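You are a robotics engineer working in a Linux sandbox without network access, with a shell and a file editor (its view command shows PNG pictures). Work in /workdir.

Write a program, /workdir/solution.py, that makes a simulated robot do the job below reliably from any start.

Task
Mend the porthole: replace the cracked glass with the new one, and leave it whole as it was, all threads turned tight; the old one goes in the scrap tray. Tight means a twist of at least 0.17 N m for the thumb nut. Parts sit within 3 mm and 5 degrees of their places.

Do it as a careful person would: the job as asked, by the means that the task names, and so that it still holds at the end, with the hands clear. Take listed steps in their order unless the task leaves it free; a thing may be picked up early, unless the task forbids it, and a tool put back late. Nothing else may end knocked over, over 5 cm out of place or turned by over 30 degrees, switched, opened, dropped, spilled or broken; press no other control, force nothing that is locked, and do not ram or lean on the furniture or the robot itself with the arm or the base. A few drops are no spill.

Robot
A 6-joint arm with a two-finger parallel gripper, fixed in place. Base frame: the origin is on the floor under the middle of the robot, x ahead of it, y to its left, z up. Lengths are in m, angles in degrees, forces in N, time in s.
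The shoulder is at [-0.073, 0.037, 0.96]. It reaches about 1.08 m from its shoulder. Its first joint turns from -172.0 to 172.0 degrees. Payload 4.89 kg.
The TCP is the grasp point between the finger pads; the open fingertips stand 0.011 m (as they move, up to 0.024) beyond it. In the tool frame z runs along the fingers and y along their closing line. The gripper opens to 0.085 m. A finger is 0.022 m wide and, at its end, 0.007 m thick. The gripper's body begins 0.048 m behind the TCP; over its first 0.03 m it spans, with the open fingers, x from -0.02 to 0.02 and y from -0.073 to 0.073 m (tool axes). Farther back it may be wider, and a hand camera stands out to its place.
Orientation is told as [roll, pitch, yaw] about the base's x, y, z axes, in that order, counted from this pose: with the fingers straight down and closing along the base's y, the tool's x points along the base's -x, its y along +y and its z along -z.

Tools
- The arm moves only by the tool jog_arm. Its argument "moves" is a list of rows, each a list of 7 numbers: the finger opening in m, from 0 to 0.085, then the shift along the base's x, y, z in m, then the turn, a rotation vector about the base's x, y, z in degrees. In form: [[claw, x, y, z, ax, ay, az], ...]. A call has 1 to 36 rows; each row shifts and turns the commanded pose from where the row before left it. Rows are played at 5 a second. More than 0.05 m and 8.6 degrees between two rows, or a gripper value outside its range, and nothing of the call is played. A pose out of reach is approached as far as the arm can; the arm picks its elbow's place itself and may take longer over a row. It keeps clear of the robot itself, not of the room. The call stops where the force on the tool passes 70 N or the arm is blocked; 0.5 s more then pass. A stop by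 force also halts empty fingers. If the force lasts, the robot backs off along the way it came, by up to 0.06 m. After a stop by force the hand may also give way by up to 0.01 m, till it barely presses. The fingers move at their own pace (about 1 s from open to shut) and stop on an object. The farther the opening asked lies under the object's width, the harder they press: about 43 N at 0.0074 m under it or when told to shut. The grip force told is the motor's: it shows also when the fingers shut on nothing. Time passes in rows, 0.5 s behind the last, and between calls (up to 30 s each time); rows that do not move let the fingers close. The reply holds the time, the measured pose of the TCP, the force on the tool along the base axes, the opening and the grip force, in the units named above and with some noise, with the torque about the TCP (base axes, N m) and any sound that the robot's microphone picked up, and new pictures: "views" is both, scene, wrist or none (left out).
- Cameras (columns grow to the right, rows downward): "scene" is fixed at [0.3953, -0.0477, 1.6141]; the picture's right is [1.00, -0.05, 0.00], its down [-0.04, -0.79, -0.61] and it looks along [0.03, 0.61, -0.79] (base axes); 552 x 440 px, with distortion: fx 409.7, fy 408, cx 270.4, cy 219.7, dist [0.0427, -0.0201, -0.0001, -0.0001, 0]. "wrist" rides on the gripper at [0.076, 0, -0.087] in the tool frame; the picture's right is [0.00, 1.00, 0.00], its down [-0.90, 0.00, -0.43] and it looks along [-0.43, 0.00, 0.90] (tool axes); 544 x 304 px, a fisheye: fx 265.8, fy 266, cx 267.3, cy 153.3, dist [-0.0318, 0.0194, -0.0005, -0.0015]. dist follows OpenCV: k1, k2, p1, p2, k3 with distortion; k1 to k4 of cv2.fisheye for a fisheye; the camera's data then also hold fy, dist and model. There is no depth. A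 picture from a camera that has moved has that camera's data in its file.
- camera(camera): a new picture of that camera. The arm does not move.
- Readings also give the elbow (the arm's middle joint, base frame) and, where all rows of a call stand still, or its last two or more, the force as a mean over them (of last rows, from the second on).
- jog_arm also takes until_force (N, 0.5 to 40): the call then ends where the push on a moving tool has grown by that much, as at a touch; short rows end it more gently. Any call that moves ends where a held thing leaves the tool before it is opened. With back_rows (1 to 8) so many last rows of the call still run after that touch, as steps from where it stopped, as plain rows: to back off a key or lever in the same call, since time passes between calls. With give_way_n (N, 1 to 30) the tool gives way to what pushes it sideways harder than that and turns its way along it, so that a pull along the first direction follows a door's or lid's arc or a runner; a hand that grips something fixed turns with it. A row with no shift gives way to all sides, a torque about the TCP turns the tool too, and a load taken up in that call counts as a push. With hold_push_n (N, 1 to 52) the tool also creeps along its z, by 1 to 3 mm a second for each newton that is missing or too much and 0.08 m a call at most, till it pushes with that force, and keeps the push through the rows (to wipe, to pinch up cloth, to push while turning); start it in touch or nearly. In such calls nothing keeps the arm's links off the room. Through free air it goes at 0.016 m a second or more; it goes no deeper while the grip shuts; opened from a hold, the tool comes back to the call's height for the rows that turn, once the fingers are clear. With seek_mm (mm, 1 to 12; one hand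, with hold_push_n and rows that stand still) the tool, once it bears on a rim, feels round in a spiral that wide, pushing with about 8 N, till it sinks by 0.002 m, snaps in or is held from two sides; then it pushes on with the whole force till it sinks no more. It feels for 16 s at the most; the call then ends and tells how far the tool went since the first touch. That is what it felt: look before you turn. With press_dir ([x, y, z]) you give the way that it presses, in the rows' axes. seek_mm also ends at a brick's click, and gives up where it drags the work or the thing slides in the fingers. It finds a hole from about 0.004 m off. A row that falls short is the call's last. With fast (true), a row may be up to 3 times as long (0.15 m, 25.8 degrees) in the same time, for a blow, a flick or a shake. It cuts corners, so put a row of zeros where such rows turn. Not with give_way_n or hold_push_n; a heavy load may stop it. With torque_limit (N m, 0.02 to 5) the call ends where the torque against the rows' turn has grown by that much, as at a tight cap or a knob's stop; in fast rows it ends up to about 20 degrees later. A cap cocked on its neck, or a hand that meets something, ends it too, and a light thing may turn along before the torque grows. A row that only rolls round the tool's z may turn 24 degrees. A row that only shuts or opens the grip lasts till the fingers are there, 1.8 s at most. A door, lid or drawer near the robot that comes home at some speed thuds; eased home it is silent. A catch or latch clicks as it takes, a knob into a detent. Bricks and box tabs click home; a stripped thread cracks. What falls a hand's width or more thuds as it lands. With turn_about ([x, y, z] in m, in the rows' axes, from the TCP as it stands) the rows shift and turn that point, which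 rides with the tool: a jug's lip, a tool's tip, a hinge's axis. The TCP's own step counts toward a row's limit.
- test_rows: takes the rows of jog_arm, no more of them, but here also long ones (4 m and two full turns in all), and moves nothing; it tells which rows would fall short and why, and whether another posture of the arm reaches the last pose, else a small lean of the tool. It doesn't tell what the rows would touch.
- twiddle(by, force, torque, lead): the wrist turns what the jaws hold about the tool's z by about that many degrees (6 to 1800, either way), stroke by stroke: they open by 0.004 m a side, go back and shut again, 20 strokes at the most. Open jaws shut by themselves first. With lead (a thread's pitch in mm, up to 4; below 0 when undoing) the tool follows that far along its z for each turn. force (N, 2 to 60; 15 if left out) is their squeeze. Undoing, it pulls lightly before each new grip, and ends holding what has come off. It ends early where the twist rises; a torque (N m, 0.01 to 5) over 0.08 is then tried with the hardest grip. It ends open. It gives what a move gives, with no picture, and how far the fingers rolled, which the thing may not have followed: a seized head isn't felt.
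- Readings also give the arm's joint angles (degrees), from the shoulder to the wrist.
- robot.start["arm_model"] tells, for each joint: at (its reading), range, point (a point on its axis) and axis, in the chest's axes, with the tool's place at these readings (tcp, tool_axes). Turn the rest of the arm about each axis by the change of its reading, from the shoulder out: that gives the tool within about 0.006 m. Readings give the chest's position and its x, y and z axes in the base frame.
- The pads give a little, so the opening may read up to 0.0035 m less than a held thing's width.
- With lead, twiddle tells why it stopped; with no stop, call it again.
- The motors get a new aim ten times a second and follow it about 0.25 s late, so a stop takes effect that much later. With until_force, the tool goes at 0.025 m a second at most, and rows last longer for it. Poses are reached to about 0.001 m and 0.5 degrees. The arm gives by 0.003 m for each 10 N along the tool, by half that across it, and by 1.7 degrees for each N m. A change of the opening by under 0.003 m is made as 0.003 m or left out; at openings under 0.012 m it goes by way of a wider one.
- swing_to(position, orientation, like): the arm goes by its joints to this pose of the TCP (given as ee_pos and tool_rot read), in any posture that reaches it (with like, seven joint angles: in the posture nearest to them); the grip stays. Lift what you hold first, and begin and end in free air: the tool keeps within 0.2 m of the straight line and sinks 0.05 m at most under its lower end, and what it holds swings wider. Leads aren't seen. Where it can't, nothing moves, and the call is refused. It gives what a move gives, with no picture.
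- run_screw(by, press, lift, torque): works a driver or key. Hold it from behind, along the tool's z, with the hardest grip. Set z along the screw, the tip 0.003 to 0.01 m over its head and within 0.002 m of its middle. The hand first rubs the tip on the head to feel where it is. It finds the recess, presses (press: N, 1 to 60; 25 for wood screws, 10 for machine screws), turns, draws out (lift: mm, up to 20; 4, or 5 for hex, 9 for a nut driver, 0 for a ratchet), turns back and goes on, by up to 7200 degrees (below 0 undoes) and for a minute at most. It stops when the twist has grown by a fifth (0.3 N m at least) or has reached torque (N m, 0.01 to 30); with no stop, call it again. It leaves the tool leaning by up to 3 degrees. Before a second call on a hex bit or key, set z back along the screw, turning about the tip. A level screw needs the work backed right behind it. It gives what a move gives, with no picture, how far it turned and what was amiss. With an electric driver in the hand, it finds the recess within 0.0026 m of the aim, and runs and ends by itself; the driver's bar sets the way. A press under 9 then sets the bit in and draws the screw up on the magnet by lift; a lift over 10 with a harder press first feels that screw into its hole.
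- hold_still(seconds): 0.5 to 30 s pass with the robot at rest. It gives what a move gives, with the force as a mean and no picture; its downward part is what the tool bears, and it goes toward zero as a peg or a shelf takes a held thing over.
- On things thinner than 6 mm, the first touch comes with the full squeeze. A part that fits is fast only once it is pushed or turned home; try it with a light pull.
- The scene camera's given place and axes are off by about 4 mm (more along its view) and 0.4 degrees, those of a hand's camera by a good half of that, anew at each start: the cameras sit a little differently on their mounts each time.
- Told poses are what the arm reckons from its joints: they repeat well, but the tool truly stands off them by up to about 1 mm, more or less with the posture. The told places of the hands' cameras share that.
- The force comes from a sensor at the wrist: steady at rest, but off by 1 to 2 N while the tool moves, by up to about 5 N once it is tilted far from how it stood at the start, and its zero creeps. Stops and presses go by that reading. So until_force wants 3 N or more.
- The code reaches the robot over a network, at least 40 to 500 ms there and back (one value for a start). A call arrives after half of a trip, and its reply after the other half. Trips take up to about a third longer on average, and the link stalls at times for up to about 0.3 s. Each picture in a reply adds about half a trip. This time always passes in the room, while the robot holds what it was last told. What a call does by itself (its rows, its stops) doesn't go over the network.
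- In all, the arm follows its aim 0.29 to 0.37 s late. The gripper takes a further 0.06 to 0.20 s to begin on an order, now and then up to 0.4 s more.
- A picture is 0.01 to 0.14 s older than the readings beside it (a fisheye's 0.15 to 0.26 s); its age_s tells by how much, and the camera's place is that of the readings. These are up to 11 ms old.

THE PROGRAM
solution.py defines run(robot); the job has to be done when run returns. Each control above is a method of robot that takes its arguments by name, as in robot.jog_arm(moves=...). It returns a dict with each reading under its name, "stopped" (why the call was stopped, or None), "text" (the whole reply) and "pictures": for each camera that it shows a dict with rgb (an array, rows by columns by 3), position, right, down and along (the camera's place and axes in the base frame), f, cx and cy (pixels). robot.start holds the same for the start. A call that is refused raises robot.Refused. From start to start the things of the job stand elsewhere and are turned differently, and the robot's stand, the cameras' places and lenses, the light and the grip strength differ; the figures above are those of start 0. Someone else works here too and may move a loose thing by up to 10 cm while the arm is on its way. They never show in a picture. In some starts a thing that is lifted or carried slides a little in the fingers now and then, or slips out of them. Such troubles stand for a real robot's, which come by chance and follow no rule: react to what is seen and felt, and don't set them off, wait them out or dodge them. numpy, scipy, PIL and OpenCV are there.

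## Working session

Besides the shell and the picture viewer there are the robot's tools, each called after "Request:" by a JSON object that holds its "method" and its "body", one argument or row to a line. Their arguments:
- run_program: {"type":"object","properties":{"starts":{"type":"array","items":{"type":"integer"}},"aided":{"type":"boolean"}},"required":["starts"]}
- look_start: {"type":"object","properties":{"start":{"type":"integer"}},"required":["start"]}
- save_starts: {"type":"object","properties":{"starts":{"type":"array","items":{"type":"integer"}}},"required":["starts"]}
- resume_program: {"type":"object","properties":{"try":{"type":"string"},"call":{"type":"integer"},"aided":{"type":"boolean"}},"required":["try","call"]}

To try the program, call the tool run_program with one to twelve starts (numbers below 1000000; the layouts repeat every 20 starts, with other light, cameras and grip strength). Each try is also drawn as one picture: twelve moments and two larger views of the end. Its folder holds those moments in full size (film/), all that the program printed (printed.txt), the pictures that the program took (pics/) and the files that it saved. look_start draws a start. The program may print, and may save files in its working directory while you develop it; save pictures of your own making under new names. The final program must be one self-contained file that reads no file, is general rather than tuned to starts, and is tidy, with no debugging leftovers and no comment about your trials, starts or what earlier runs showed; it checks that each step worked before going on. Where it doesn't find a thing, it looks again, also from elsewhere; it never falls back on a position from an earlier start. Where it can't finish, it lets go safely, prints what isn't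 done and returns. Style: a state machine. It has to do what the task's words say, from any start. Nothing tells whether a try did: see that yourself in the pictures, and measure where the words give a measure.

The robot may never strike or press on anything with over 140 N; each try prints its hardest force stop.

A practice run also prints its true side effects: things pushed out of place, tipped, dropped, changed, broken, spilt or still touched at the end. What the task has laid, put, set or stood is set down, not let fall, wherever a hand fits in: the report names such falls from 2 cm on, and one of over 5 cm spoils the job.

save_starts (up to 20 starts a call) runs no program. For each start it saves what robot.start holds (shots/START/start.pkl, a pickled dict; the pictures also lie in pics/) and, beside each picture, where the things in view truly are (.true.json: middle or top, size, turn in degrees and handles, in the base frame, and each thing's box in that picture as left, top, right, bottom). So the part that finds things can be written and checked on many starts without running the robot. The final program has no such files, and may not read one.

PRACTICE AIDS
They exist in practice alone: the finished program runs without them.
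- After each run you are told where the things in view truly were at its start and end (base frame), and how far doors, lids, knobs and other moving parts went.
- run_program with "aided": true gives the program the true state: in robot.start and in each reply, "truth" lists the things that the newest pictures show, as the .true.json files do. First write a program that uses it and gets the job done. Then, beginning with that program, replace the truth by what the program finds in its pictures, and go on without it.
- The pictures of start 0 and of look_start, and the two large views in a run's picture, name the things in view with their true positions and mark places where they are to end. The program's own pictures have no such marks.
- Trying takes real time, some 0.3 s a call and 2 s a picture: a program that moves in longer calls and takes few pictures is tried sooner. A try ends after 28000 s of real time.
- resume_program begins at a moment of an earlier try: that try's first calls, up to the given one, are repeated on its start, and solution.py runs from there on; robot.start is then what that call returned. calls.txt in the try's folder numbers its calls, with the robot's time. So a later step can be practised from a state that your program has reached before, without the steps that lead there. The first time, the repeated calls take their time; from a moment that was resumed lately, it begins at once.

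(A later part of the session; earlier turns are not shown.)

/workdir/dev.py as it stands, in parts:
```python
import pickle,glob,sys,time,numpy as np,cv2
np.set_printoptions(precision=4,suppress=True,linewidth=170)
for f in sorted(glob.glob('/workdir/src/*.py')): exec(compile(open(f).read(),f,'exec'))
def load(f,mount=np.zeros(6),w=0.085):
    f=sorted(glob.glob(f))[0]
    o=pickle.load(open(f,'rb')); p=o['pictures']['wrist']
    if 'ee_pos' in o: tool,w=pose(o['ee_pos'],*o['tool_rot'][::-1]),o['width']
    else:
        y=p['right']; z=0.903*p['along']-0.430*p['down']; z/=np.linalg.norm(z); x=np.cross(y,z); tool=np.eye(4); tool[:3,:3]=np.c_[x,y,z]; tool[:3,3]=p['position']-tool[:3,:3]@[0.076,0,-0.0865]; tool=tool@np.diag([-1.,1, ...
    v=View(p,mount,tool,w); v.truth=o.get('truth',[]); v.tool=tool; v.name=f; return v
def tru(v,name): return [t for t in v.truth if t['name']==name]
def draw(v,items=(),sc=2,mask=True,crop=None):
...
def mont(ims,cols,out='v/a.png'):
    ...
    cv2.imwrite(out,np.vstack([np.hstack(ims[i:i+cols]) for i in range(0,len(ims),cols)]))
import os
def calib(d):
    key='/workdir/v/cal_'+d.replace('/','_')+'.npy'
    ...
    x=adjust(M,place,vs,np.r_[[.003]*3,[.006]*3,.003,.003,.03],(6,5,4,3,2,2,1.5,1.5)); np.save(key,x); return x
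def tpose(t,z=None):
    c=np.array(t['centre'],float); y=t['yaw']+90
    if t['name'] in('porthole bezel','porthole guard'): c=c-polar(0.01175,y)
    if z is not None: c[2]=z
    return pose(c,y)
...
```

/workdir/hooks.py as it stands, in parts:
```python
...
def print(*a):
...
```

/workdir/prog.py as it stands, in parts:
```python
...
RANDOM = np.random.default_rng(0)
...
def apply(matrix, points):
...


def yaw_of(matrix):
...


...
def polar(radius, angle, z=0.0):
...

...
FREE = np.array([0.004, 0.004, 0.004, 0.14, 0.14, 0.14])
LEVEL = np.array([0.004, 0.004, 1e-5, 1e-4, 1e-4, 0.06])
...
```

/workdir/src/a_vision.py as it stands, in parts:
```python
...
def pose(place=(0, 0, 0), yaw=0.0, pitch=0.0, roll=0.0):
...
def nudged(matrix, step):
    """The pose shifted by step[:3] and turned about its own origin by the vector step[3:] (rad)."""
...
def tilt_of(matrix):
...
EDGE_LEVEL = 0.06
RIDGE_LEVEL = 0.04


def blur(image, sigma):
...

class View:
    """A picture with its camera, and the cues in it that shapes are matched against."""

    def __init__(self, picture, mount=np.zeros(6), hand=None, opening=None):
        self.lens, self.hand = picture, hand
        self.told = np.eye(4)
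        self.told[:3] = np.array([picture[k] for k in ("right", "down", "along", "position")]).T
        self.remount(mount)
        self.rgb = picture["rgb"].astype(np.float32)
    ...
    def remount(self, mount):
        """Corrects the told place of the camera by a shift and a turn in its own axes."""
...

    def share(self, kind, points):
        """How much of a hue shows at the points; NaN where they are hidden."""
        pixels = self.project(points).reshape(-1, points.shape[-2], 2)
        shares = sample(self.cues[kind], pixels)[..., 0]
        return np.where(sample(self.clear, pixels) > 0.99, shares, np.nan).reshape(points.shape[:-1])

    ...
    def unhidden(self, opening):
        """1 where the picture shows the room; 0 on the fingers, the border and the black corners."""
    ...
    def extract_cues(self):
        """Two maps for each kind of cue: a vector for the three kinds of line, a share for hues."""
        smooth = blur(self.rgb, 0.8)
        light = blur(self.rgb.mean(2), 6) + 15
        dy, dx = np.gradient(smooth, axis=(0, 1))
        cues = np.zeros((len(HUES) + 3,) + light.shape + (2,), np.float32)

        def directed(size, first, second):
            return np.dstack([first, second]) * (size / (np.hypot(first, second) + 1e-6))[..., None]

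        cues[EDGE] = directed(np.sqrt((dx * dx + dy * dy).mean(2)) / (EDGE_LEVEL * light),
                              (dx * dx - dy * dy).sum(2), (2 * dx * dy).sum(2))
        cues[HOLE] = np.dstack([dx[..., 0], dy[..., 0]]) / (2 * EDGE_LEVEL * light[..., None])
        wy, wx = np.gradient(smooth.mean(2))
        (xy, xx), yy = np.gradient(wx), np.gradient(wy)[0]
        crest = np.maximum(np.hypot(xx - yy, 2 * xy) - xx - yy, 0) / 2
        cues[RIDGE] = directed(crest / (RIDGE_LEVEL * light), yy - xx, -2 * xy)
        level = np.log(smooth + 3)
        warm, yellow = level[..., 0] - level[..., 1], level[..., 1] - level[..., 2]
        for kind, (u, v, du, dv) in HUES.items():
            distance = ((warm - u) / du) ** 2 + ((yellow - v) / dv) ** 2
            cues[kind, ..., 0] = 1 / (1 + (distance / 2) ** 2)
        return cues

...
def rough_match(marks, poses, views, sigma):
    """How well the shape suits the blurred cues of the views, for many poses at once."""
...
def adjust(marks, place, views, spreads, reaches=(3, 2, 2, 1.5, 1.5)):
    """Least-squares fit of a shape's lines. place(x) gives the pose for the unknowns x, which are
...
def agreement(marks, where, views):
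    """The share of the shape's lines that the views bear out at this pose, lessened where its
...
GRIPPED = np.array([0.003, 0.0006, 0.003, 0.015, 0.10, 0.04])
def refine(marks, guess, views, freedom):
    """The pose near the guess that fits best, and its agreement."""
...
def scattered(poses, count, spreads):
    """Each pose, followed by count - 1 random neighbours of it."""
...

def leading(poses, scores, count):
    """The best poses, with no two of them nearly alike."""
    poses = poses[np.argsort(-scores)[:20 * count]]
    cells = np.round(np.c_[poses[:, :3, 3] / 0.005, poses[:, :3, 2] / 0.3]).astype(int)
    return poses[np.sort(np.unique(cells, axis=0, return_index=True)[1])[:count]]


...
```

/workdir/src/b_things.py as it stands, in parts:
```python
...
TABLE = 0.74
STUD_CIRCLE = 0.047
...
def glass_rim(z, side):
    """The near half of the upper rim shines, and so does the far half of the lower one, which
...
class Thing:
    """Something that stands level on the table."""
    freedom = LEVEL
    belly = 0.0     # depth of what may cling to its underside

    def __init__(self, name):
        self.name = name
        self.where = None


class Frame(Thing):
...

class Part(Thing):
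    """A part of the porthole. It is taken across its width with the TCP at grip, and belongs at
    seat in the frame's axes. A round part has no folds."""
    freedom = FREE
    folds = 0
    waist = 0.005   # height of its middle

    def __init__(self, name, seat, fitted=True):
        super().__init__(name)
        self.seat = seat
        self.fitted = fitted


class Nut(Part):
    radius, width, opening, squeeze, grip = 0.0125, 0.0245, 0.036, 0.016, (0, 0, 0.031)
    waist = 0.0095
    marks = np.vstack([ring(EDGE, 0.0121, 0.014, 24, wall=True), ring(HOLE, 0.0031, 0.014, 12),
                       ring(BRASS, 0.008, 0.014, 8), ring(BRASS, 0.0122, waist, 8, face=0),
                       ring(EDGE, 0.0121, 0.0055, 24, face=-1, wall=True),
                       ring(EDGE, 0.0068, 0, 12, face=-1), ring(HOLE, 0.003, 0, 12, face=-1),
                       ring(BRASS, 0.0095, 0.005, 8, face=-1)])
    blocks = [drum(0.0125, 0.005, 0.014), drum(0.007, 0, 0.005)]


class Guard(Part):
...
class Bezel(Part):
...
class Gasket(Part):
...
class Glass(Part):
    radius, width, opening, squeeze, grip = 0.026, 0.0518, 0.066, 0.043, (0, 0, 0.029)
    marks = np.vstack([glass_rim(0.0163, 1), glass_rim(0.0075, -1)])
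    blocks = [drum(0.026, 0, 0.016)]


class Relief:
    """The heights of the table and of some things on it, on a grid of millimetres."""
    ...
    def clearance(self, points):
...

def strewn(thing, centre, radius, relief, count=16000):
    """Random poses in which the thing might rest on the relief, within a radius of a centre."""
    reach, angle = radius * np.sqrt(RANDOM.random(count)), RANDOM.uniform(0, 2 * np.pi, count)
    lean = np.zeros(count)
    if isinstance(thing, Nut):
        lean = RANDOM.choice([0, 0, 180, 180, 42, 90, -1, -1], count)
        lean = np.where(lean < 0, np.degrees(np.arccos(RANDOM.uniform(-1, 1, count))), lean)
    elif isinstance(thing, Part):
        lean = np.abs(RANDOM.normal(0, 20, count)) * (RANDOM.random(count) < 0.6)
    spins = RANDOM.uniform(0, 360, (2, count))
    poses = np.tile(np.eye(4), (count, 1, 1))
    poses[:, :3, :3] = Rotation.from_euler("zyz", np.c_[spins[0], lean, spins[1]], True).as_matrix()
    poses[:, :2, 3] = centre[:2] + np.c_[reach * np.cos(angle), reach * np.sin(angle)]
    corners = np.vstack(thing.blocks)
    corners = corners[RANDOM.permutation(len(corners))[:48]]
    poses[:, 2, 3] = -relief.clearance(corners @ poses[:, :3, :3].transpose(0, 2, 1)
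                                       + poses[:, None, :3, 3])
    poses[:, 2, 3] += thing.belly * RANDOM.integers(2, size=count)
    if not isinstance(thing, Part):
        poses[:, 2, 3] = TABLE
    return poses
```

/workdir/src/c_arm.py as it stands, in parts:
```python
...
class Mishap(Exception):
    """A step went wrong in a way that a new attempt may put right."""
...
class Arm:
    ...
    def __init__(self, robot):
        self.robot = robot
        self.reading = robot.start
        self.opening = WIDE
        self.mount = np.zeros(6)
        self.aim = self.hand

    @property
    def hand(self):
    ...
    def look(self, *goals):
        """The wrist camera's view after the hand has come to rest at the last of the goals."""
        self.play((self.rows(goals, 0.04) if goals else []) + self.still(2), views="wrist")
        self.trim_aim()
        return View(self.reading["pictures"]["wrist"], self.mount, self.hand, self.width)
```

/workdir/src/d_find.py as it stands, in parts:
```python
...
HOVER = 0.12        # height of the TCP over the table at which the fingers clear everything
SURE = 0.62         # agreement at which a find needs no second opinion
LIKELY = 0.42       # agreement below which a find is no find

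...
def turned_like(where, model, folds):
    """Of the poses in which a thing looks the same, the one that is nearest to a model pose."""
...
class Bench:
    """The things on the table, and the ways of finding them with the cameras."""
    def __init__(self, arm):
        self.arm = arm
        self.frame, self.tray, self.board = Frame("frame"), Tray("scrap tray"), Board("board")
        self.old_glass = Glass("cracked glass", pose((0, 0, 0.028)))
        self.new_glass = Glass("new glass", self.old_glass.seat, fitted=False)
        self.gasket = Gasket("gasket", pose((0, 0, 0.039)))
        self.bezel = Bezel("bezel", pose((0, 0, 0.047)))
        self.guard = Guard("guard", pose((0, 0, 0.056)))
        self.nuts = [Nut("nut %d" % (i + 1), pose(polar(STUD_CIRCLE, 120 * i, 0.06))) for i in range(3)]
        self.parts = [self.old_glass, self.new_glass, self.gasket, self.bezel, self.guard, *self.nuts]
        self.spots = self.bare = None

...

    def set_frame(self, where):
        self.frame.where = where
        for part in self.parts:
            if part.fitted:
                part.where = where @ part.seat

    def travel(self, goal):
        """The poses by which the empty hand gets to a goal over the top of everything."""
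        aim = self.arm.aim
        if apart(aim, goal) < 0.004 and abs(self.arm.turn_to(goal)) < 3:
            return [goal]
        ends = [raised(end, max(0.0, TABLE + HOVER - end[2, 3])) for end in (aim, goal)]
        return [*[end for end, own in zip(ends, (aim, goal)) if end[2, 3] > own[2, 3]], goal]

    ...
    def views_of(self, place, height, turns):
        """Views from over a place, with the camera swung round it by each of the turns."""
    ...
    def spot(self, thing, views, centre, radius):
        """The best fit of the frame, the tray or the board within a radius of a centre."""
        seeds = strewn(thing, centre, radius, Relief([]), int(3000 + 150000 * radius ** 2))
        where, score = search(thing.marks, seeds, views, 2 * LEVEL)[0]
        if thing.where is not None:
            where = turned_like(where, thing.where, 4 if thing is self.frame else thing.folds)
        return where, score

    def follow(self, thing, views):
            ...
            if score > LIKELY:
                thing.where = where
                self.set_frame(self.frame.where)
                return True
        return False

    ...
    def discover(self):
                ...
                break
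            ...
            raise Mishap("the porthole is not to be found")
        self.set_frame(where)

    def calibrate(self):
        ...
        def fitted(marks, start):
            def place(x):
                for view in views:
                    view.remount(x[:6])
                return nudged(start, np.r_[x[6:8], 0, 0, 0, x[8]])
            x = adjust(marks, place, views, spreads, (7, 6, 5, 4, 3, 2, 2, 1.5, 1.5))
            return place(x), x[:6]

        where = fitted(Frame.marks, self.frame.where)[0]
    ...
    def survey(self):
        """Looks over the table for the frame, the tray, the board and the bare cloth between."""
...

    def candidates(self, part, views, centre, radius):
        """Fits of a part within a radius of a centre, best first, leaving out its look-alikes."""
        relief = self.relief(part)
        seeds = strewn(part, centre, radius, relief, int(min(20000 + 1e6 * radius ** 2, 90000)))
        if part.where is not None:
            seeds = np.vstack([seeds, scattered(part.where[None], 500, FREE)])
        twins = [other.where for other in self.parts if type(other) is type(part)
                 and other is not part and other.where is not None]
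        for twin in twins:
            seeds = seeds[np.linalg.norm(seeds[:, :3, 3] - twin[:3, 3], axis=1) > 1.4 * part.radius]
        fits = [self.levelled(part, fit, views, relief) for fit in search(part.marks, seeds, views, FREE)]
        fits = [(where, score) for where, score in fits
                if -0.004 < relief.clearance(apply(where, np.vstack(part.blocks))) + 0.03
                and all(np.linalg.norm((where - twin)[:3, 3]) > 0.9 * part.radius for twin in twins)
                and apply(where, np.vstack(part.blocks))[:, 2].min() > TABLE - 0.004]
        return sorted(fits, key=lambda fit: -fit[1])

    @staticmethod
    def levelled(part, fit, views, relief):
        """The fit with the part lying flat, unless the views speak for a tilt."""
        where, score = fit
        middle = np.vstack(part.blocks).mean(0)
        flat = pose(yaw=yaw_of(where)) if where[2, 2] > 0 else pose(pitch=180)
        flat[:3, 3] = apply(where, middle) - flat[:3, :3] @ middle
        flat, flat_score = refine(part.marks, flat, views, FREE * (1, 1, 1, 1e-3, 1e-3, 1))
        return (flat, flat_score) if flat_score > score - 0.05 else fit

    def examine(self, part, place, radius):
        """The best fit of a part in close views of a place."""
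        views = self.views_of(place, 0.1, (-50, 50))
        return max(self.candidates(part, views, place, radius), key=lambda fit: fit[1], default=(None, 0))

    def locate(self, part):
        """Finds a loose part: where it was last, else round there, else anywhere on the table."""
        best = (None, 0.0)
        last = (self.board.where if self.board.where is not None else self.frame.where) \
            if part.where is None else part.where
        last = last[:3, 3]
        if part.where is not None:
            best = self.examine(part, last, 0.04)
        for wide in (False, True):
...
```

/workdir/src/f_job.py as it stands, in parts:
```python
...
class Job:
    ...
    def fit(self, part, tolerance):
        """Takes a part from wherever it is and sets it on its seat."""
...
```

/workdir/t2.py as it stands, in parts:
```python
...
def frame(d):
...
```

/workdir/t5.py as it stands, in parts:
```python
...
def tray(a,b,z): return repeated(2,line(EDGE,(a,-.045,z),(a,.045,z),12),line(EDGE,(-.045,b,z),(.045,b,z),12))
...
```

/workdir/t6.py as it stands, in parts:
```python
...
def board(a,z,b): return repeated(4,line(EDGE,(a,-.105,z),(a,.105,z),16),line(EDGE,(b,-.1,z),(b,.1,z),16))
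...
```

View /workdir/v/a.png

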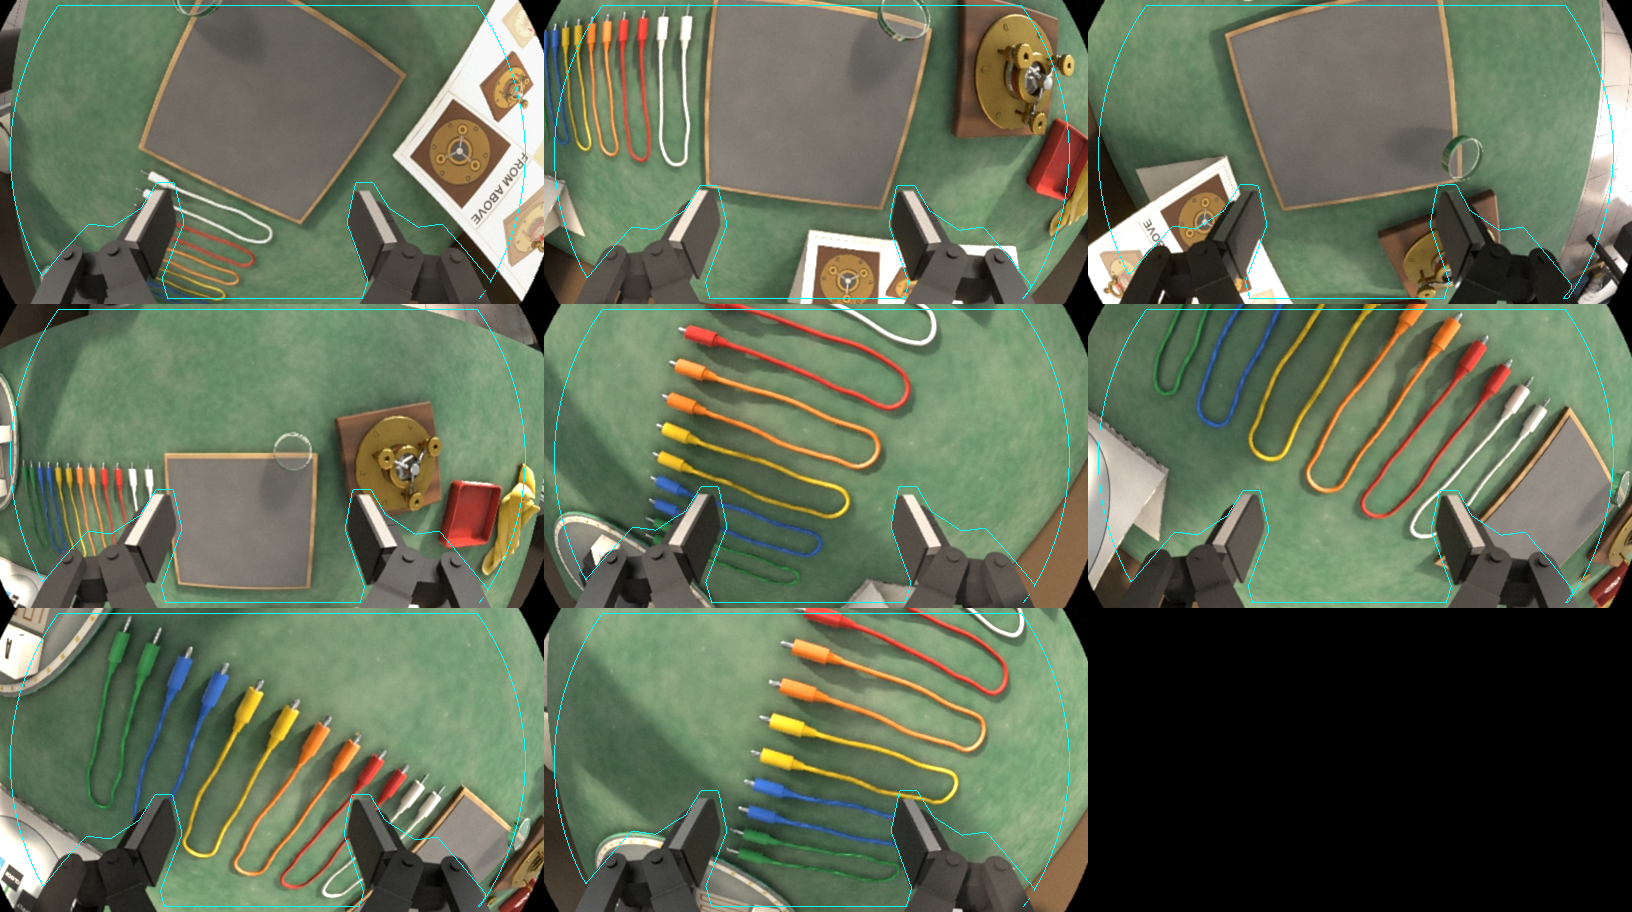

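```bash
cd /workdir; ls shots | tr '\n' ' '; cat > t9.py <<'E'
import json,glob,numpy as np
for s in range(20):
    T={}
    for f in glob.glob('shots/%d/pics/*.true.json'%s):
        j=json.load(open(f)); 
        for t in (j if isinstance(j,list) else j.get('things',j)): T[t['name']]=t
    fr=np.array(T['porthole frame']['centre'])
    print(s,fr[:2],T['porthole frame']['yaw'],*[(n,np.round(np.array(T[n]['centre'])-fr,3)[:2].tolist()) for n in ('glass','scrap tray') if n in T], sorted(set(T)-{'glass','scrap tray','porthole frame','porthole gasket','porthole bezel','porthole guard','thumb nut','cracked glass'}))
E
python3 t9.py
```

```text
0 1 10 11 12 13 14 15 16 17 18 19 2 3 4 5 6 7 8 9 0 [0.502 0.466] -97.0 ('glass', [0.07, -0.142]) ['scrap']
1 [0.531 0.366] -84.0 ('glass', [0.159, -0.168]) ('scrap tray', [0.09, 0.211]) ['porthole parts board', 'scrap']
2 [0.573 0.47 ] -78.0 ('glass', [-0.016, -0.162]) ['scrap']
3 [0.708 0.563] -92.0 ('glass', [-0.195, -0.125]) ['porthole parts board', 'red plug', 'scrap', 'white lead', 'white plug']
4 [0.678 0.577] -91.0 ('glass', [-0.127, -0.145]) ['scrap']
5 [0.473 0.475] -91.0 ('glass', [0.27, -0.127]) ['scrap']
6 [0.567 0.465] -85.0 ('glass', [0.104, -0.175]) ['porthole parts board', 'red lead', 'red plug', 'scrap', 'white lead', 'white plug']
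7 [0.481 0.461] -89.0 ('glass', [0.132, -0.119]) ['red lead', 'red plug', 'scrap', 'white lead', 'white plug']
8 [0.722 0.415] -79.0 ('glass', [-0.072, -0.172]) ['porthole parts board', 'red plug', 'scrap', 'white lead', 'white plug']
9 [0.623 0.471] -100.0 ('glass', [0.003, -0.153]) ['scrap']
10 [0.708 0.461] -97.0 ('glass', [-0.165, -0.118]) ['scrap']
11 [0.533 0.475] -91.0 ('glass', [0.043, -0.131]) ['scrap']
12 [0.641 0.427] -85.0 ('glass', [0.01, -0.151]) ('scrap tray', [-0.022, 0.189]) ['porthole parts board', 'scrap']
13 [0.465 0.461] -98.0 ('glass', [0.113, -0.15]) ['porthole parts board', 'red plug', 'scrap', 'white lead', 'white plug']
14 [0.626 0.568] -89.0 ('glass', [0.052, -0.144]) ['scrap']
15 [0.637 0.472] -95.0 ('glass', [0.036, -0.172]) ['orange plug', 'red plug', 'scrap', 'white lead', 'white plug']
16 [0.592 0.374] -81.0 ('glass', [0.004, -0.155]) ('scrap tray', [0.029, 0.191]) ['porthole parts board', 'red plug', 'scrap', 'white lead', 'white plug']
17 [0.616 0.567] -101.0 ('glass', [0.06, -0.164]) ['orange plug', 'porthole parts board', 'red plug', 'scrap', 'white plug']
18 [0.681 0.416] -74.0 ('glass', [0.028, -0.168]) ['porthole parts board', 'scrap', 'white plug']
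19 [0.511 0.456] -82.0 ('glass', [-0.004, -0.162]) ['porthole parts board', 'red plug', 'scrap', 'white lead', 'white plug']
```

```bash
cd /workdir; python3 - <<'E'
import re
p='src/a_vision.py'; s=open(p).read()
old=s[s.index('class View:'):s.index('    def share(self')]
new='''def told_camera(picture):
    camera = np.eye(4)
    camera[:3] = np.array([picture[key] for key in ("right", "down", "along", "position")]).T
    return camera


class View:
    """A picture with its camera, and the cues in it that shapes are matched against. The wrist
    camera is placed by the hand's pose and its mount on the hand."""

    def __init__(self, picture, hand=None, mount=None, opening=None):
        self.lens, self.hand = picture, hand
        self.camera = told_camera(picture) if hand is None else hand @ mount
        self.rgb = picture["rgb"].astype(np.float32)
        self.clear = self.unhidden(opening)
        self.cues = self.extract_cues()
        self.blurred = {}

    @property
    def eye(self):
        return self.camera[:3, 3]

    def in_hand(self):
        """The same view, reckoned in the hand's axes."""
        view = copy.copy(self)
        view.camera = np.linalg.inv(self.hand) @ self.camera
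        return view

'''
s=s.replace(old,new)
s=s.replace('''        crest = np.maximum(np.hypot(xx - yy, 2 * xy) - xx - yy, 0) / 2
''','''        crest = np.maximum((np.hypot(xx - yy, 2 * xy) - xx - yy) / 2 - FLANK * np.hypot(wx, wy), 0)
''')
s=s.replace('''RIDGE_LEVEL = 0.04
''','''RIDGE_LEVEL = 0.04
FLANK = 0.4         # keeps the bright side of a mere edge from counting as a ridge
''')
old=s[s.index('def leading('):]
new='''def leading(poses, scores, count, cell):
    """The best poses, with no two of them alike in lean and in the same cell of that size."""
    poses = poses[np.argsort(-scores)[:30 * count]]
    cells = np.round(np.c_[poses[:, :3, 3] / cell, poses[:, :3, 2] / 0.3]).astype(int)
    return poses[np.sort(np.unique(cells, axis=0, return_index=True)[1])[:count]]


def search(marks, seeds, views, freedom, prior=lambda poses: 1.0, cell=0.005):
    """Climbs from the most promising seeds to the poses that fit best, best first. The prior
    weighs poses by how plausible they are."""
    few = marks[::1 + len(marks) // 60]
    poses, scores = seeds, rough_match(few, seeds, views, 3) * prior(seeds)
    for sigma, keep, trials, size in ((3, 120, 30, 1.2), (3, 80, 40, 1), (2, 50, 40, 0.8),
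                                      (2, 30, 50, 0.6), (1, 20, 50, 0.4), (1, 12, 60, 0.25)):
        poses = scattered(leading(poses, scores, keep, cell), trials, size * freedom)
        scores = rough_match(few if sigma == 3 else marks, poses, views, sigma) * prior(poses)
        scores = scores.reshape(-1, trials)
        poses, scores = poses[scores.argmax(1) + trials * np.arange(len(scores))], scores.max(1)
    fits = [refine(marks, guess, views, freedom) for guess in leading(poses, scores, 6, cell)]
    return sorted(fits, key=lambda fit: -fit[1])
'''
s=s.replace(old,new)
open(p,'w').write(s)

p='src/c_arm.py'; s=open(p).read()
s=s.replace('''        self.mount = np.zeros(6)
        self.aim = self.hand
''','''        self.aim = self.hand
        self.mount = np.linalg.inv(self.hand) @ told_camera(self.reading["pictures"]["wrist"])
''')
s=s.replace('View(self.reading["pictures"]["wrist"], self.mount, self.hand, self.width)','View(self.reading["pictures"]["wrist"], self.hand, self.mount, self.width)')
open(p,'w').write(s)

p='src/d_find.py'; s=open(p).read()
s=s.replace('''                for view in views:
                    view.remount(x[:6])
''','''                for view in views:
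                    view.camera = view.hand @ nudged(self.arm.mount, x[:6])
''')
s=s.replace("            return place(x), x[:6]\n","            return place(x), nudged(self.arm.mount, x[:6])\n")
open(p,'w').write(s)
E
python3 - <<'E'
import re
p='/workdir/dev.py'; s=open(p).read()
old=s[s.index('def load('):s.index('def tru(')]
new='''def remount(d):
    """calibrates the rigid mount for an old run from its pictures 1..5"""
    key='/workdir/v/mnt_'+d.strip('/').replace('/','_')+'.npy'
    if os.path.exists(key): return np.load(key)
    os_=[pickle.load(open(f,'rb')) for f in sorted(glob.glob(d+'/00[1-5]*.pkl'))]
    H=[pose(o['ee_pos'],*o['tool_rot'][::-1]) for o in os_]
    M0=np.linalg.inv(H[0])@told_camera(os_[0]['pictures']['wrist'])
    vs=[View(o['pictures']['wrist'],h,M0,o['width']) for o,h in zip(os_,H)]
    t=[t for t in os_[1]['truth'] if t['name']=='porthole frame'][0]; T0=pose([*t['centre'][:2],0.74],t['yaw']+90)
    def place(x):
        for v in vs: v.camera=v.hand@nudged(M0,x[:6])
        return nudged(T0,np.array([x[6],x[7],0,0,0,x[8]]))
    x=adjust(Frame.assembled,place,vs,np.r_[[.003]*3,[.006]*3,.003,.003,.03],(7,6,5,4,3,2,2,1.5,1.5))
    print('remount',d,np.round(x*1000,1),'%.2f'%agreement(Frame.assembled,place(x),vs))
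    M=nudged(M0,x[:6]); np.save(key,M); return M
def load(f,mount=None):
    f=sorted(glob.glob(f))[0]
    o=pickle.load(open(f,'rb')); p=o['pictures']['wrist']
    if mount is None: mount=o['mount'] if np.shape(o.get('mount'))==(4,4) else remount(os.path.dirname(f))
    tool=pose(o['ee_pos'],*o['tool_rot'][::-1])
    v=View(p,tool,mount,o['width']); v.truth=o.get('truth',[]); v.tool=tool; v.name=f; v.o=o; return v
'''
s=s.replace(old,new).replace('import pickle,glob','import os,pickle,glob')
s=s[:s.index('import os\ndef calib')]+s[s.index('def tpose'):]
open(p,'w').write(s)
E
cat > t9.py <<'E'
from dev import *
ims=[]
for d,items in (('runs/012_start200',((39,Glass),(44,Bezel),(49,Guard),(54,Nut),(57,Nut),(60,Nut))),('runs/012_start202',((77,Glass),(82,Bezel),(87,Guard),(92,Nut),(95,Nut),(98,Nut)))):
    for n,C in items:
        v=load(d+'/%03d.pkl'%n); own=[v.in_hand()]
        g=pose(-np.array(C.grip))
        G,sc=search(C.marks,scattered(g[None],3000,1.5*GRIPPED),own,GRIPPED)[0]
        G2,sc2=refine(C.marks,g,own,GRIPPED/4)
        print(d,n,C.__name__,v.o['width'],np.round(1000*(G-g)[:3,3],1),'t%.1f %.2f'%(tilt_of(G),sc),np.round(1000*(G2-g)[:3,3],1),'%.2f'%sc2)
        if C is Nut: ims.append(draw(own[0],[(C.marks,g)],5,crop=((0,0,-0.015),45)))
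mont(ims,3)
E
python3 t9.py
```

```text
remount runs/012_start200 [-0.2  1.2 -2.   2.9 -0.7  0.7  0.  -0.1 -6.4] 0.65
runs/012_start200 39 Glass 0.0522 [-1.1  0.1  0.3] t0.9 0.98 [-0.8  0.  -0.1] 0.97
runs/012_start200 44 Bezel 0.0598 [-1.   0.1  0.7] t0.3 0.72 [-0.5  0.   0.2] 0.68
runs/012_start200 49 Guard 0.0157 [-0.   0.1 -0.6] t0.8 0.71 [-0.2  0.  -0.3] 0.71
runs/012_start200 54 Nut 0.0248 [ 2.  -0.5 -1.6] t7.0 0.54 [-0.4 -0.  -0.2] 0.44
runs/012_start200 57 Nut 0.0241 [ 3.1 -0.8 -3.3] t7.4 0.56 [-0.5  0.  -0.3] 0.46
runs/012_start200 60 Nut 0.0248 [ 3.9 -0.3 -3.6] t8.0 0.61 [-0.1 -0.  -0.2] 0.43
remount runs/012_start202 [ 2.8  2.7  1.6  3.6  1.2  0.8  0.2 -0.1 -1.7] 0.67
runs/012_start202 77 Glass 0.0514 [ 2.2 -0.2 -0.8] t1.3 0.96 [ 1.  -0.1  0.7] 0.95
runs/012_start202 82 Bezel 0.0598 [ 1.3 -0.1 -0.4] t0.5 0.73 [ 0.7 -0.   0.2] 0.70
runs/012_start202 87 Guard 0.015 [ 1.9  0.2 -0.7] t1.2 0.73 [0.8 0.  0.1] 0.59
runs/012_start202 92 Nut 0.0248 [ 6.8 -0.8 -3.4] t9.3 0.64 [ 0.8 -0.   0.5] 0.37
runs/012_start202 95 Nut 0.0248 [ 6.9 -0.1 -4.8] t7.7 0.60 [0.6 0.  0.4] 0.33
runs/012_start202 98 Nut 0.0245 [ 4.6 -0.3 -2.4] t5.0 0.65 [ 0.8 -0.   0.6] 0.38
```

View /workdir/v/a.png

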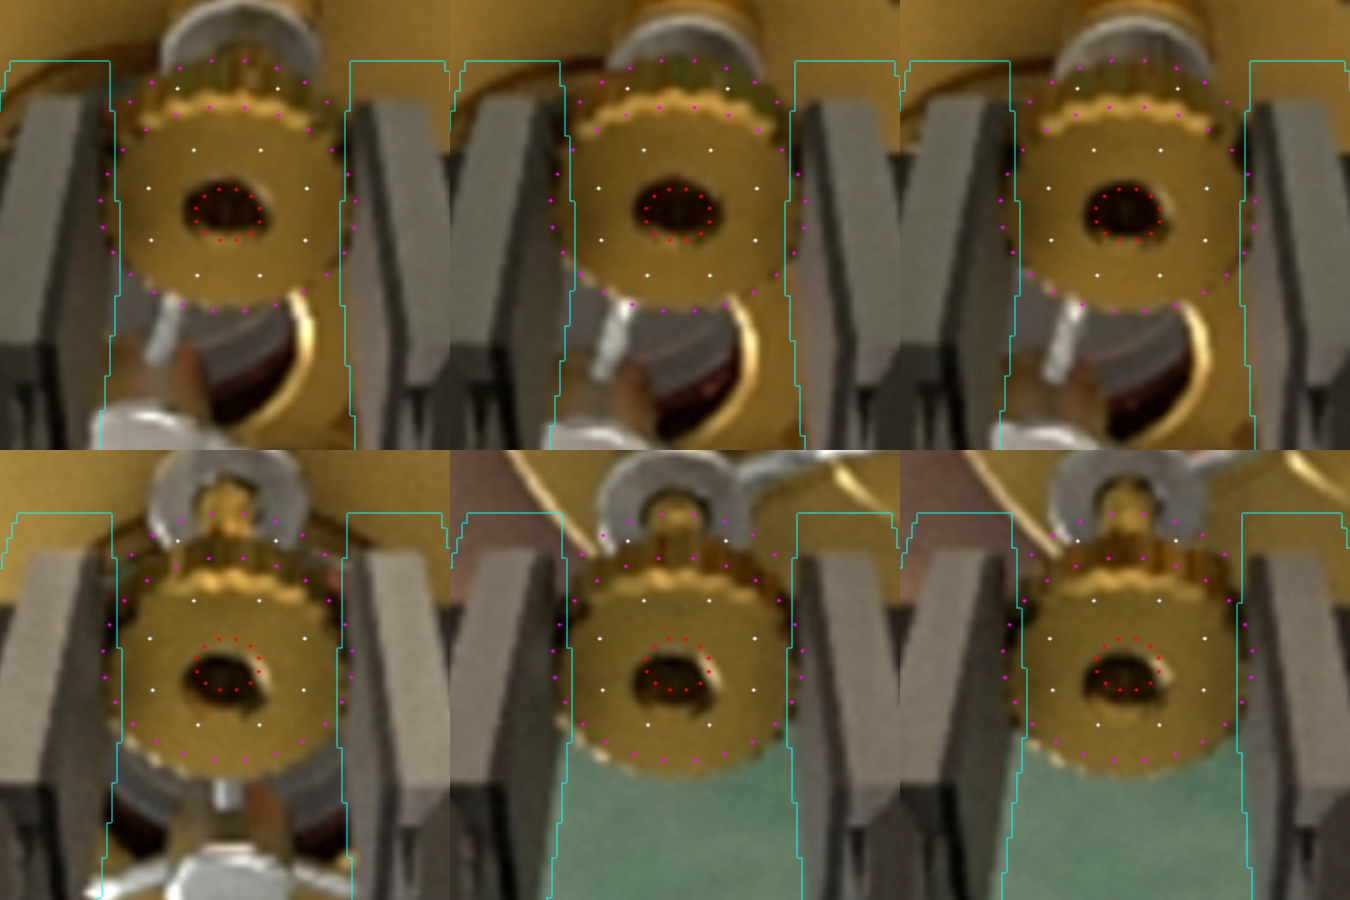

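```bash
cd /workdir; python3 - <<'E'
p='src/b_things.py'; s=open(p).read()
old=s[s.index('class Part(Thing):'):s.index('class Nut(Part):')]
new='''class Part(Thing):
    """A part of the porthole. It is taken across its width with the TCP at grip, and belongs at
    seat in the axes of its holder. While it is fitted there, it goes where the holder goes."""
    folds = 0       # a round part has none
    waist = 0.005   # height of its middle
    steepest = 50   # the most that it may lean when it lies loose

    def __init__(self, name, holder, seat, fitted=True):
        super().__init__(name)
        self.holder, self.seat, self.fitted = holder, seat, fitted
        self.corners = np.vstack(self.blocks)


'''
s=s.replace(old,new)
s=s.replace('''    """Something that stands level on the table."""
    freedom = LEVEL
''','''    """Something on the table. It looks the same in as many turns about z as it has folds."""
''')
s=s.replace("    waist = 0.0095\n","    waist, steepest = 0.0095, 180\n")
old=s[s.index('def strewn('):]
new='''def outline(part, poses):
    """Some corners of a part, at each of many poses."""
    corners = part.corners[::1 + len(part.corners) // 60]
    return corners @ poses[:, :3, :3].transpose(0, 2, 1) + poses[:, None, :3, 3]


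def strewn(centre, radius, count, leans=0.0):
    """Random poses on the table within a radius of a centre, leaning by the given angles."""
    reach, angle = radius * np.sqrt(RANDOM.random(count)), RANDOM.uniform(0, 2 * np.pi, count)
    spins = RANDOM.uniform(0, 360, (2, count))
    poses = np.tile(pose((0, 0, TABLE)), (count, 1, 1))
    angles = np.c_[spins[0], np.broadcast_to(leans, count), spins[1]]
    poses[:, :3, :3] = Rotation.from_euler("zyz", angles, degrees=True).as_matrix()
    poses[:, :2, 3] = centre[:2] + np.c_[reach * np.cos(angle), reach * np.sin(angle)]
    return poses


def fallen(part, centre, radius, count, relief):
    """Random poses in which a part might have come to rest on the relief."""
    if isinstance(part, Nut):
        leans = RANDOM.choice([0, 0, 180, 180, 42, 90, -1, -1], count)
        leans = np.where(leans < 0, np.degrees(np.arccos(RANDOM.uniform(-1, 1, count))), leans)
    else:
        leans = np.abs(RANDOM.normal(0, 18, count)) * (RANDOM.random(count) < 0.6)
    poses = strewn(centre, radius, count, leans)
    poses[:, 2, 3] += part.belly * RANDOM.integers(2, size=count) - relief.clearance(outline(part, poses))
    return poses
'''
s=s.replace(old,new)
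open(p,'w').write(s)

p='src/d_find.py'; s=open(p).read()
old=s[s.index('        self.old_glass = Glass('):s.index('        self.parts = [')]
new='''        frame = self.frame
        self.old_glass = Glass("cracked glass", frame, pose((0, 0, 0.028)))
        self.new_glass = Glass("new glass", frame, self.old_glass.seat, fitted=False)
        self.gasket = Gasket("gasket", frame, pose((0, 0, 0.039)))
        self.bezel = Bezel("bezel", frame, pose((0, 0, 0.047)))
        self.guard = Guard("guard", frame, pose((0, 0, 0.056)))
        self.nuts = [Nut(name + " nut", frame, pose(polar(STUD_CIRCLE, 120 * i, 0.06)))
                     for i, name in enumerate(("first", "second", "third"))]
'''
s=s.replace(old,new)
old=s[s.index('    def set_frame('):s.index('    def travel(')]
new='''    def place(self, thing, where):
        thing.where = where
        for part in self.parts:
            if part.fitted and part.holder is thing:
                part.where = where @ part.seat

'''
s=s.replace(old,new)
s=s.replace('''        seeds = strewn(thing, centre, radius, Relief([]), int(3000 + 150000 * radius ** 2))
        where, score = search(thing.marks, seeds, views, 2 * LEVEL)[0]
''','''        seeds = strewn(centre, radius, int(3000 + 150000 * radius ** 2))
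        where, score = search(thing.marks, seeds, views, 2 * LEVEL)[0]
''')
s=s.replace('''                thing.where = where
                self.set_frame(self.frame.where)
''','''                self.place(thing, where)
''')
s=s.replace('''                    thing.where = where
        self.set_frame(self.frame.where)
''','''                    self.place(thing, where)
''')
s=s.replace("self.set_frame(where)","self.place(self.frame, where)")
old=s[s.index('    def candidates('):]
new='''    def candidates(self, part, views, centre, radius):
        """Fits of a loose part within a radius of a centre, best first. It has to rest on
        something, and cannot be where one of its look-alikes is."""
        relief = self.relief(part)
        twins = [other.where[:3, 3] for other in self.parts if type(other) is type(part)
                 and other is not part and other.where is not None]

        def plausible(poses):
            corners, places = outline(part, poses), poses[:, :3, 3]
            possible = ((corners[..., 2].min(1) > TABLE - 0.004)
                        & (np.linalg.norm(places[:, :2] - centre[:2], axis=1) < radius + 0.01)
                        & (poses[:, 2, 2] >= np.cos(np.radians(part.steepest + 0.1)) - 1e-3))
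            for twin in twins:
                possible &= np.linalg.norm(places - twin, axis=1) > 0.9 * part.radius
            afloat = np.maximum(relief.clearance(corners) - part.belly - 0.004, 0)
            return possible / (1 + (afloat / 0.01) ** 2)

        seeds = fallen(part, centre, radius, int(min(20000 + 1e6 * radius ** 2, 90000)), relief)
        if part.where is not None:
            seeds = np.vstack([seeds, scattered(part.where[None], 500, FREE)])
        found = search(part.marks, seeds, views, FREE, plausible, 0.005 + radius / 10)
        fits = [self.levelled(part, fit, views) for fit in found]
        fits = [(where, score * plausible(where[None])[0]) for where, score in fits]
        return sorted(fits, key=lambda fit: -fit[1])

    @staticmethod
    def levelled(part, fit, views):
        """The fit with the part lying flat, unless the views speak for a tilt."""
        where, score = fit
        middle = part.corners.mean(0)
        flat = pose(yaw=yaw_of(where)) if where[2, 2] > 0 else pose(pitch=180)
        flat[:3, 3] = apply(where, middle) - flat[:3, :3] @ middle
        flat, flat_score = refine(part.marks, flat, views, FREE * (1, 1, 1, 1e-3, 1e-3, 1))
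        return (flat, flat_score) if flat_score > score - 0.05 else fit

    def examine(self, part, place, radius):
        """The best fit of a part in close views of a place."""
        return self.candidates(part, self.views_of(place, 0.1, (-50, 50)), place, radius)[0]

    def sightings(self, part):
        """Places that are worth a close look for a part, in a widening search."""
        if part.where is not None:
            last = part.where[:3, 3]
            yield last
            views = self.views_of(last, 0.19, (-90, 0, 90))
            yield from (fit[0][:3, 3] for fit in self.candidates(part, views, last, 0.16)[:4])
        views = self.survey()
        yield from (fit[0][:3, 3] for fit in self.candidates(part, views, self.frame.where[:3, 3], 0.42))

    def locate(self, part):
        """Finds a loose part: where it was last, else round there, else anywhere on the table."""
        best, tried = (None, 0.0), []
        for place in self.sightings(part):
            if all(np.linalg.norm(place - other) > 0.015 for other in tried):
                tried.append(place)
                fit = self.examine(part, place, 0.035)
                if fit[1] > LIKELY and np.linalg.norm((fit[0][:3, 3] - place)[:2]) > 0.02:
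                    tried.append(fit[0][:3, 3])
                    fit = self.examine(part, fit[0][:3, 3], 0.02)
                best = max(best, fit, key=lambda fit: fit[1])
            if best[1] > part.sure:
                break
        if best[1] < part.sure - 0.18:
            raise Mishap("the %s is not to be found" % part.name)
        part.where = turned_like(best[0], part.where, part.folds)
'''
s=s.replace(old,new)
s=s.replace("SURE = 0.62         # agreement at which a find needs no second opinion\n","")
open(p,'w').write(s)
p='src/b_things.py'; s=open(p).read()
s=s.replace("    steepest = 50   # the most that it may lean when it lies loose\n","    steepest = 50   # the most that it may lean when it lies loose\n    sure = 0.6      # agreement at which a find needs no second opinion\n")
s=s.replace("    marks = np.vstack([glass_rim(0.0163, 1)","    sure = 0.7\n    marks = np.vstack([glass_rim(0.0163, 1)")
open(p,'w').write(s)
E
cat > t9.py <<'E'
from dev import *
import itertools
d='runs/012_start202/'
L=lambda *ns:[load(d+'%03d.pkl'%n) for n in ns]
class A: pass
b=Bench(A())
b.place(b.frame,pose((.573,.470,.74),12)); b.board.where=pose((.6735,.2295,.74),-0.3); b.tray.where=pose((.673,.66,.74),174.6)
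f=lambda fits:' '.join('[%.0f %.0f %.0f t%.0f] %.2f'%(*(1000*w[:3,3]),tilt_of(w),s) for w,s in fits)
for FLANK in (0,0.4,0.8):
    print('FLANK',FLANK)
    t=time.time()
    print(' over',f(b.candidates(b.new_glass,L(12,13,14),b.frame.where[:3,3],0.42)),time.time()-t)
    print(' over',f(b.candidates(b.new_glass,L(6,7,8),b.frame.where[:3,3],0.42)))
    print(' board',f(b.candidates(b.new_glass,L(9,10,11),b.board.where[:3,3],0.2)))
    for ns in ((15,16),(45,46),(52,53),(75,76)):
        vs=L(*ns); print(' close',ns,f(b.candidates(b.new_glass,vs,vs[0].hand[:3,3],0.035)[:2]))
E
python3 t9.py
```

```text
FLANK 0
 over [558 308 748 t17] 0.83 [644 118 758 t35] 0.55 [632 780 757 t38] 0.54 [605 111 754 t34] 0.53 [631 775 760 t39] 0.52 [608 76 759 t50] 0.00 3.7110490798950195
 over [558 308 748 t17] 0.84 [650 110 751 t33] 0.61 [607 105 755 t45] 0.59 [635 116 758 t35] 0.57 [604 110 759 t43] 0.57 [631 781 758 t38] 0.50
 board [560 308 749 t17] 0.81 [822 286 755 t42] 0.45 [837 310 759 t41] 0.42 [838 294 756 t42] 0.40 [827 314 757 t53] 0.00 [826 305 758 t53] 0.00
 close (15, 16) [604 64 753 t33] 0.22 [615 99 761 t54] 0.00
 close (45, 46) [741 -40 748 t27] 0.21 [723 -73 757 t51] 0.00
 close (52, 53) [629 -131 762 t48] 0.34 [635 -133 759 t47] 0.33
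 close (75, 76) [560 308 748 t18] 0.90 [557 309 753 t16] 0.77
FLANK 0.4
 over [558 308 748 t17] 0.84 [654 110 751 t33] 0.61 [607 108 757 t45] 0.59 [631 784 756 t38] 0.53 [633 124 766 t38] 0.53 [634 775 757 t39] 0.49 3.554783821105957
 over [558 308 748 t17] 0.84 [635 115 762 t41] 0.58 [651 114 754 t34] 0.58 [607 109 752 t34] 0.56 [638 770 756 t41] 0.48 [592 77 762 t52] 0.00
 board [560 308 749 t17] 0.80 [840 310 756 t41] 0.42 [841 317 755 t41] 0.42 [835 311 759 t36] 0.36 [827 308 757 t53] 0.00 [766 182 763 t51] 0.00
 close (15, 16) [604 66 757 t41] 0.23 [599 46 760 t50] 0.20
 close (45, 46) [733 -56 756 t31] 0.24 [741 -39 750 t27] 0.20
 close (52, 53) [624 -132 761 t48] 0.31 [624 -132 761 t48] 0.31
 close (75, 76) [560 308 748 t18] 0.90 [557 309 753 t16] 0.76
FLANK 0.8
 over [558 308 748 t17] 0.84 [711 78 752 t34] 0.77 [609 110 754 t34] 0.53 [630 771 764 t40] 0.46 [607 76 760 t51] 0.00 [636 775 752 t41] 0.00 3.7998061180114746
 over [558 308 748 t16] 0.85 [637 115 756 t34] 0.60 [607 109 753 t34] 0.55 [630 778 761 t39] 0.48 [635 768 760 t41] 0.47 [593 76 761 t52] 0.00
 board [560 308 749 t17] 0.80 [820 287 759 t43] 0.45 [841 326 756 t41] 0.42 [838 295 754 t36] 0.36 [827 307 757 t53] 0.00 [821 288 763 t52] 0.00
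 close (15, 16) [605 64 754 t32] 0.21 [605 65 751 t32] 0.20
 close (45, 46) [739 -43 750 t0] 0.12 [726 -72 757 t51] 0.00
 close (52, 53) [633 -132 760 t47] 0.34 [624 -132 761 t48] 0.30
 close (75, 76) [560 308 748 t18] 0.89 [557 309 753 t16] 0.77
```

```bash
cd /workdir; python3 - <<'E'
p='src/a_vision.py'; s=open(p).read()
s=s.replace("np.maximum((np.hypot(xx - yy, 2 * xy) - xx - yy) / 2 - FLANK * np.hypot(wx, wy), 0)","np.maximum(np.hypot(xx - yy, 2 * xy) - xx - yy, 0) / 2")
s=s.replace("FLANK = 0.4         # keeps the bright side of a mere edge from counting as a ridge\n","")
open(p,'w').write(s)
import cv2
ims=[cv2.imread('shots/%d/pics/000_scene.png'%i) for i in (2,3,5,8,14,18)]
import numpy as np
cv2.imwrite('v/a.png',np.vstack([np.hstack(ims[:3]),np.hstack(ims[3:])]))
E
ls shots/2/pics
```

```text
000_scene.json
000_scene.png
000_scene.true.json
000_wrist.json
000_wrist.png
000_wrist.true.json
```

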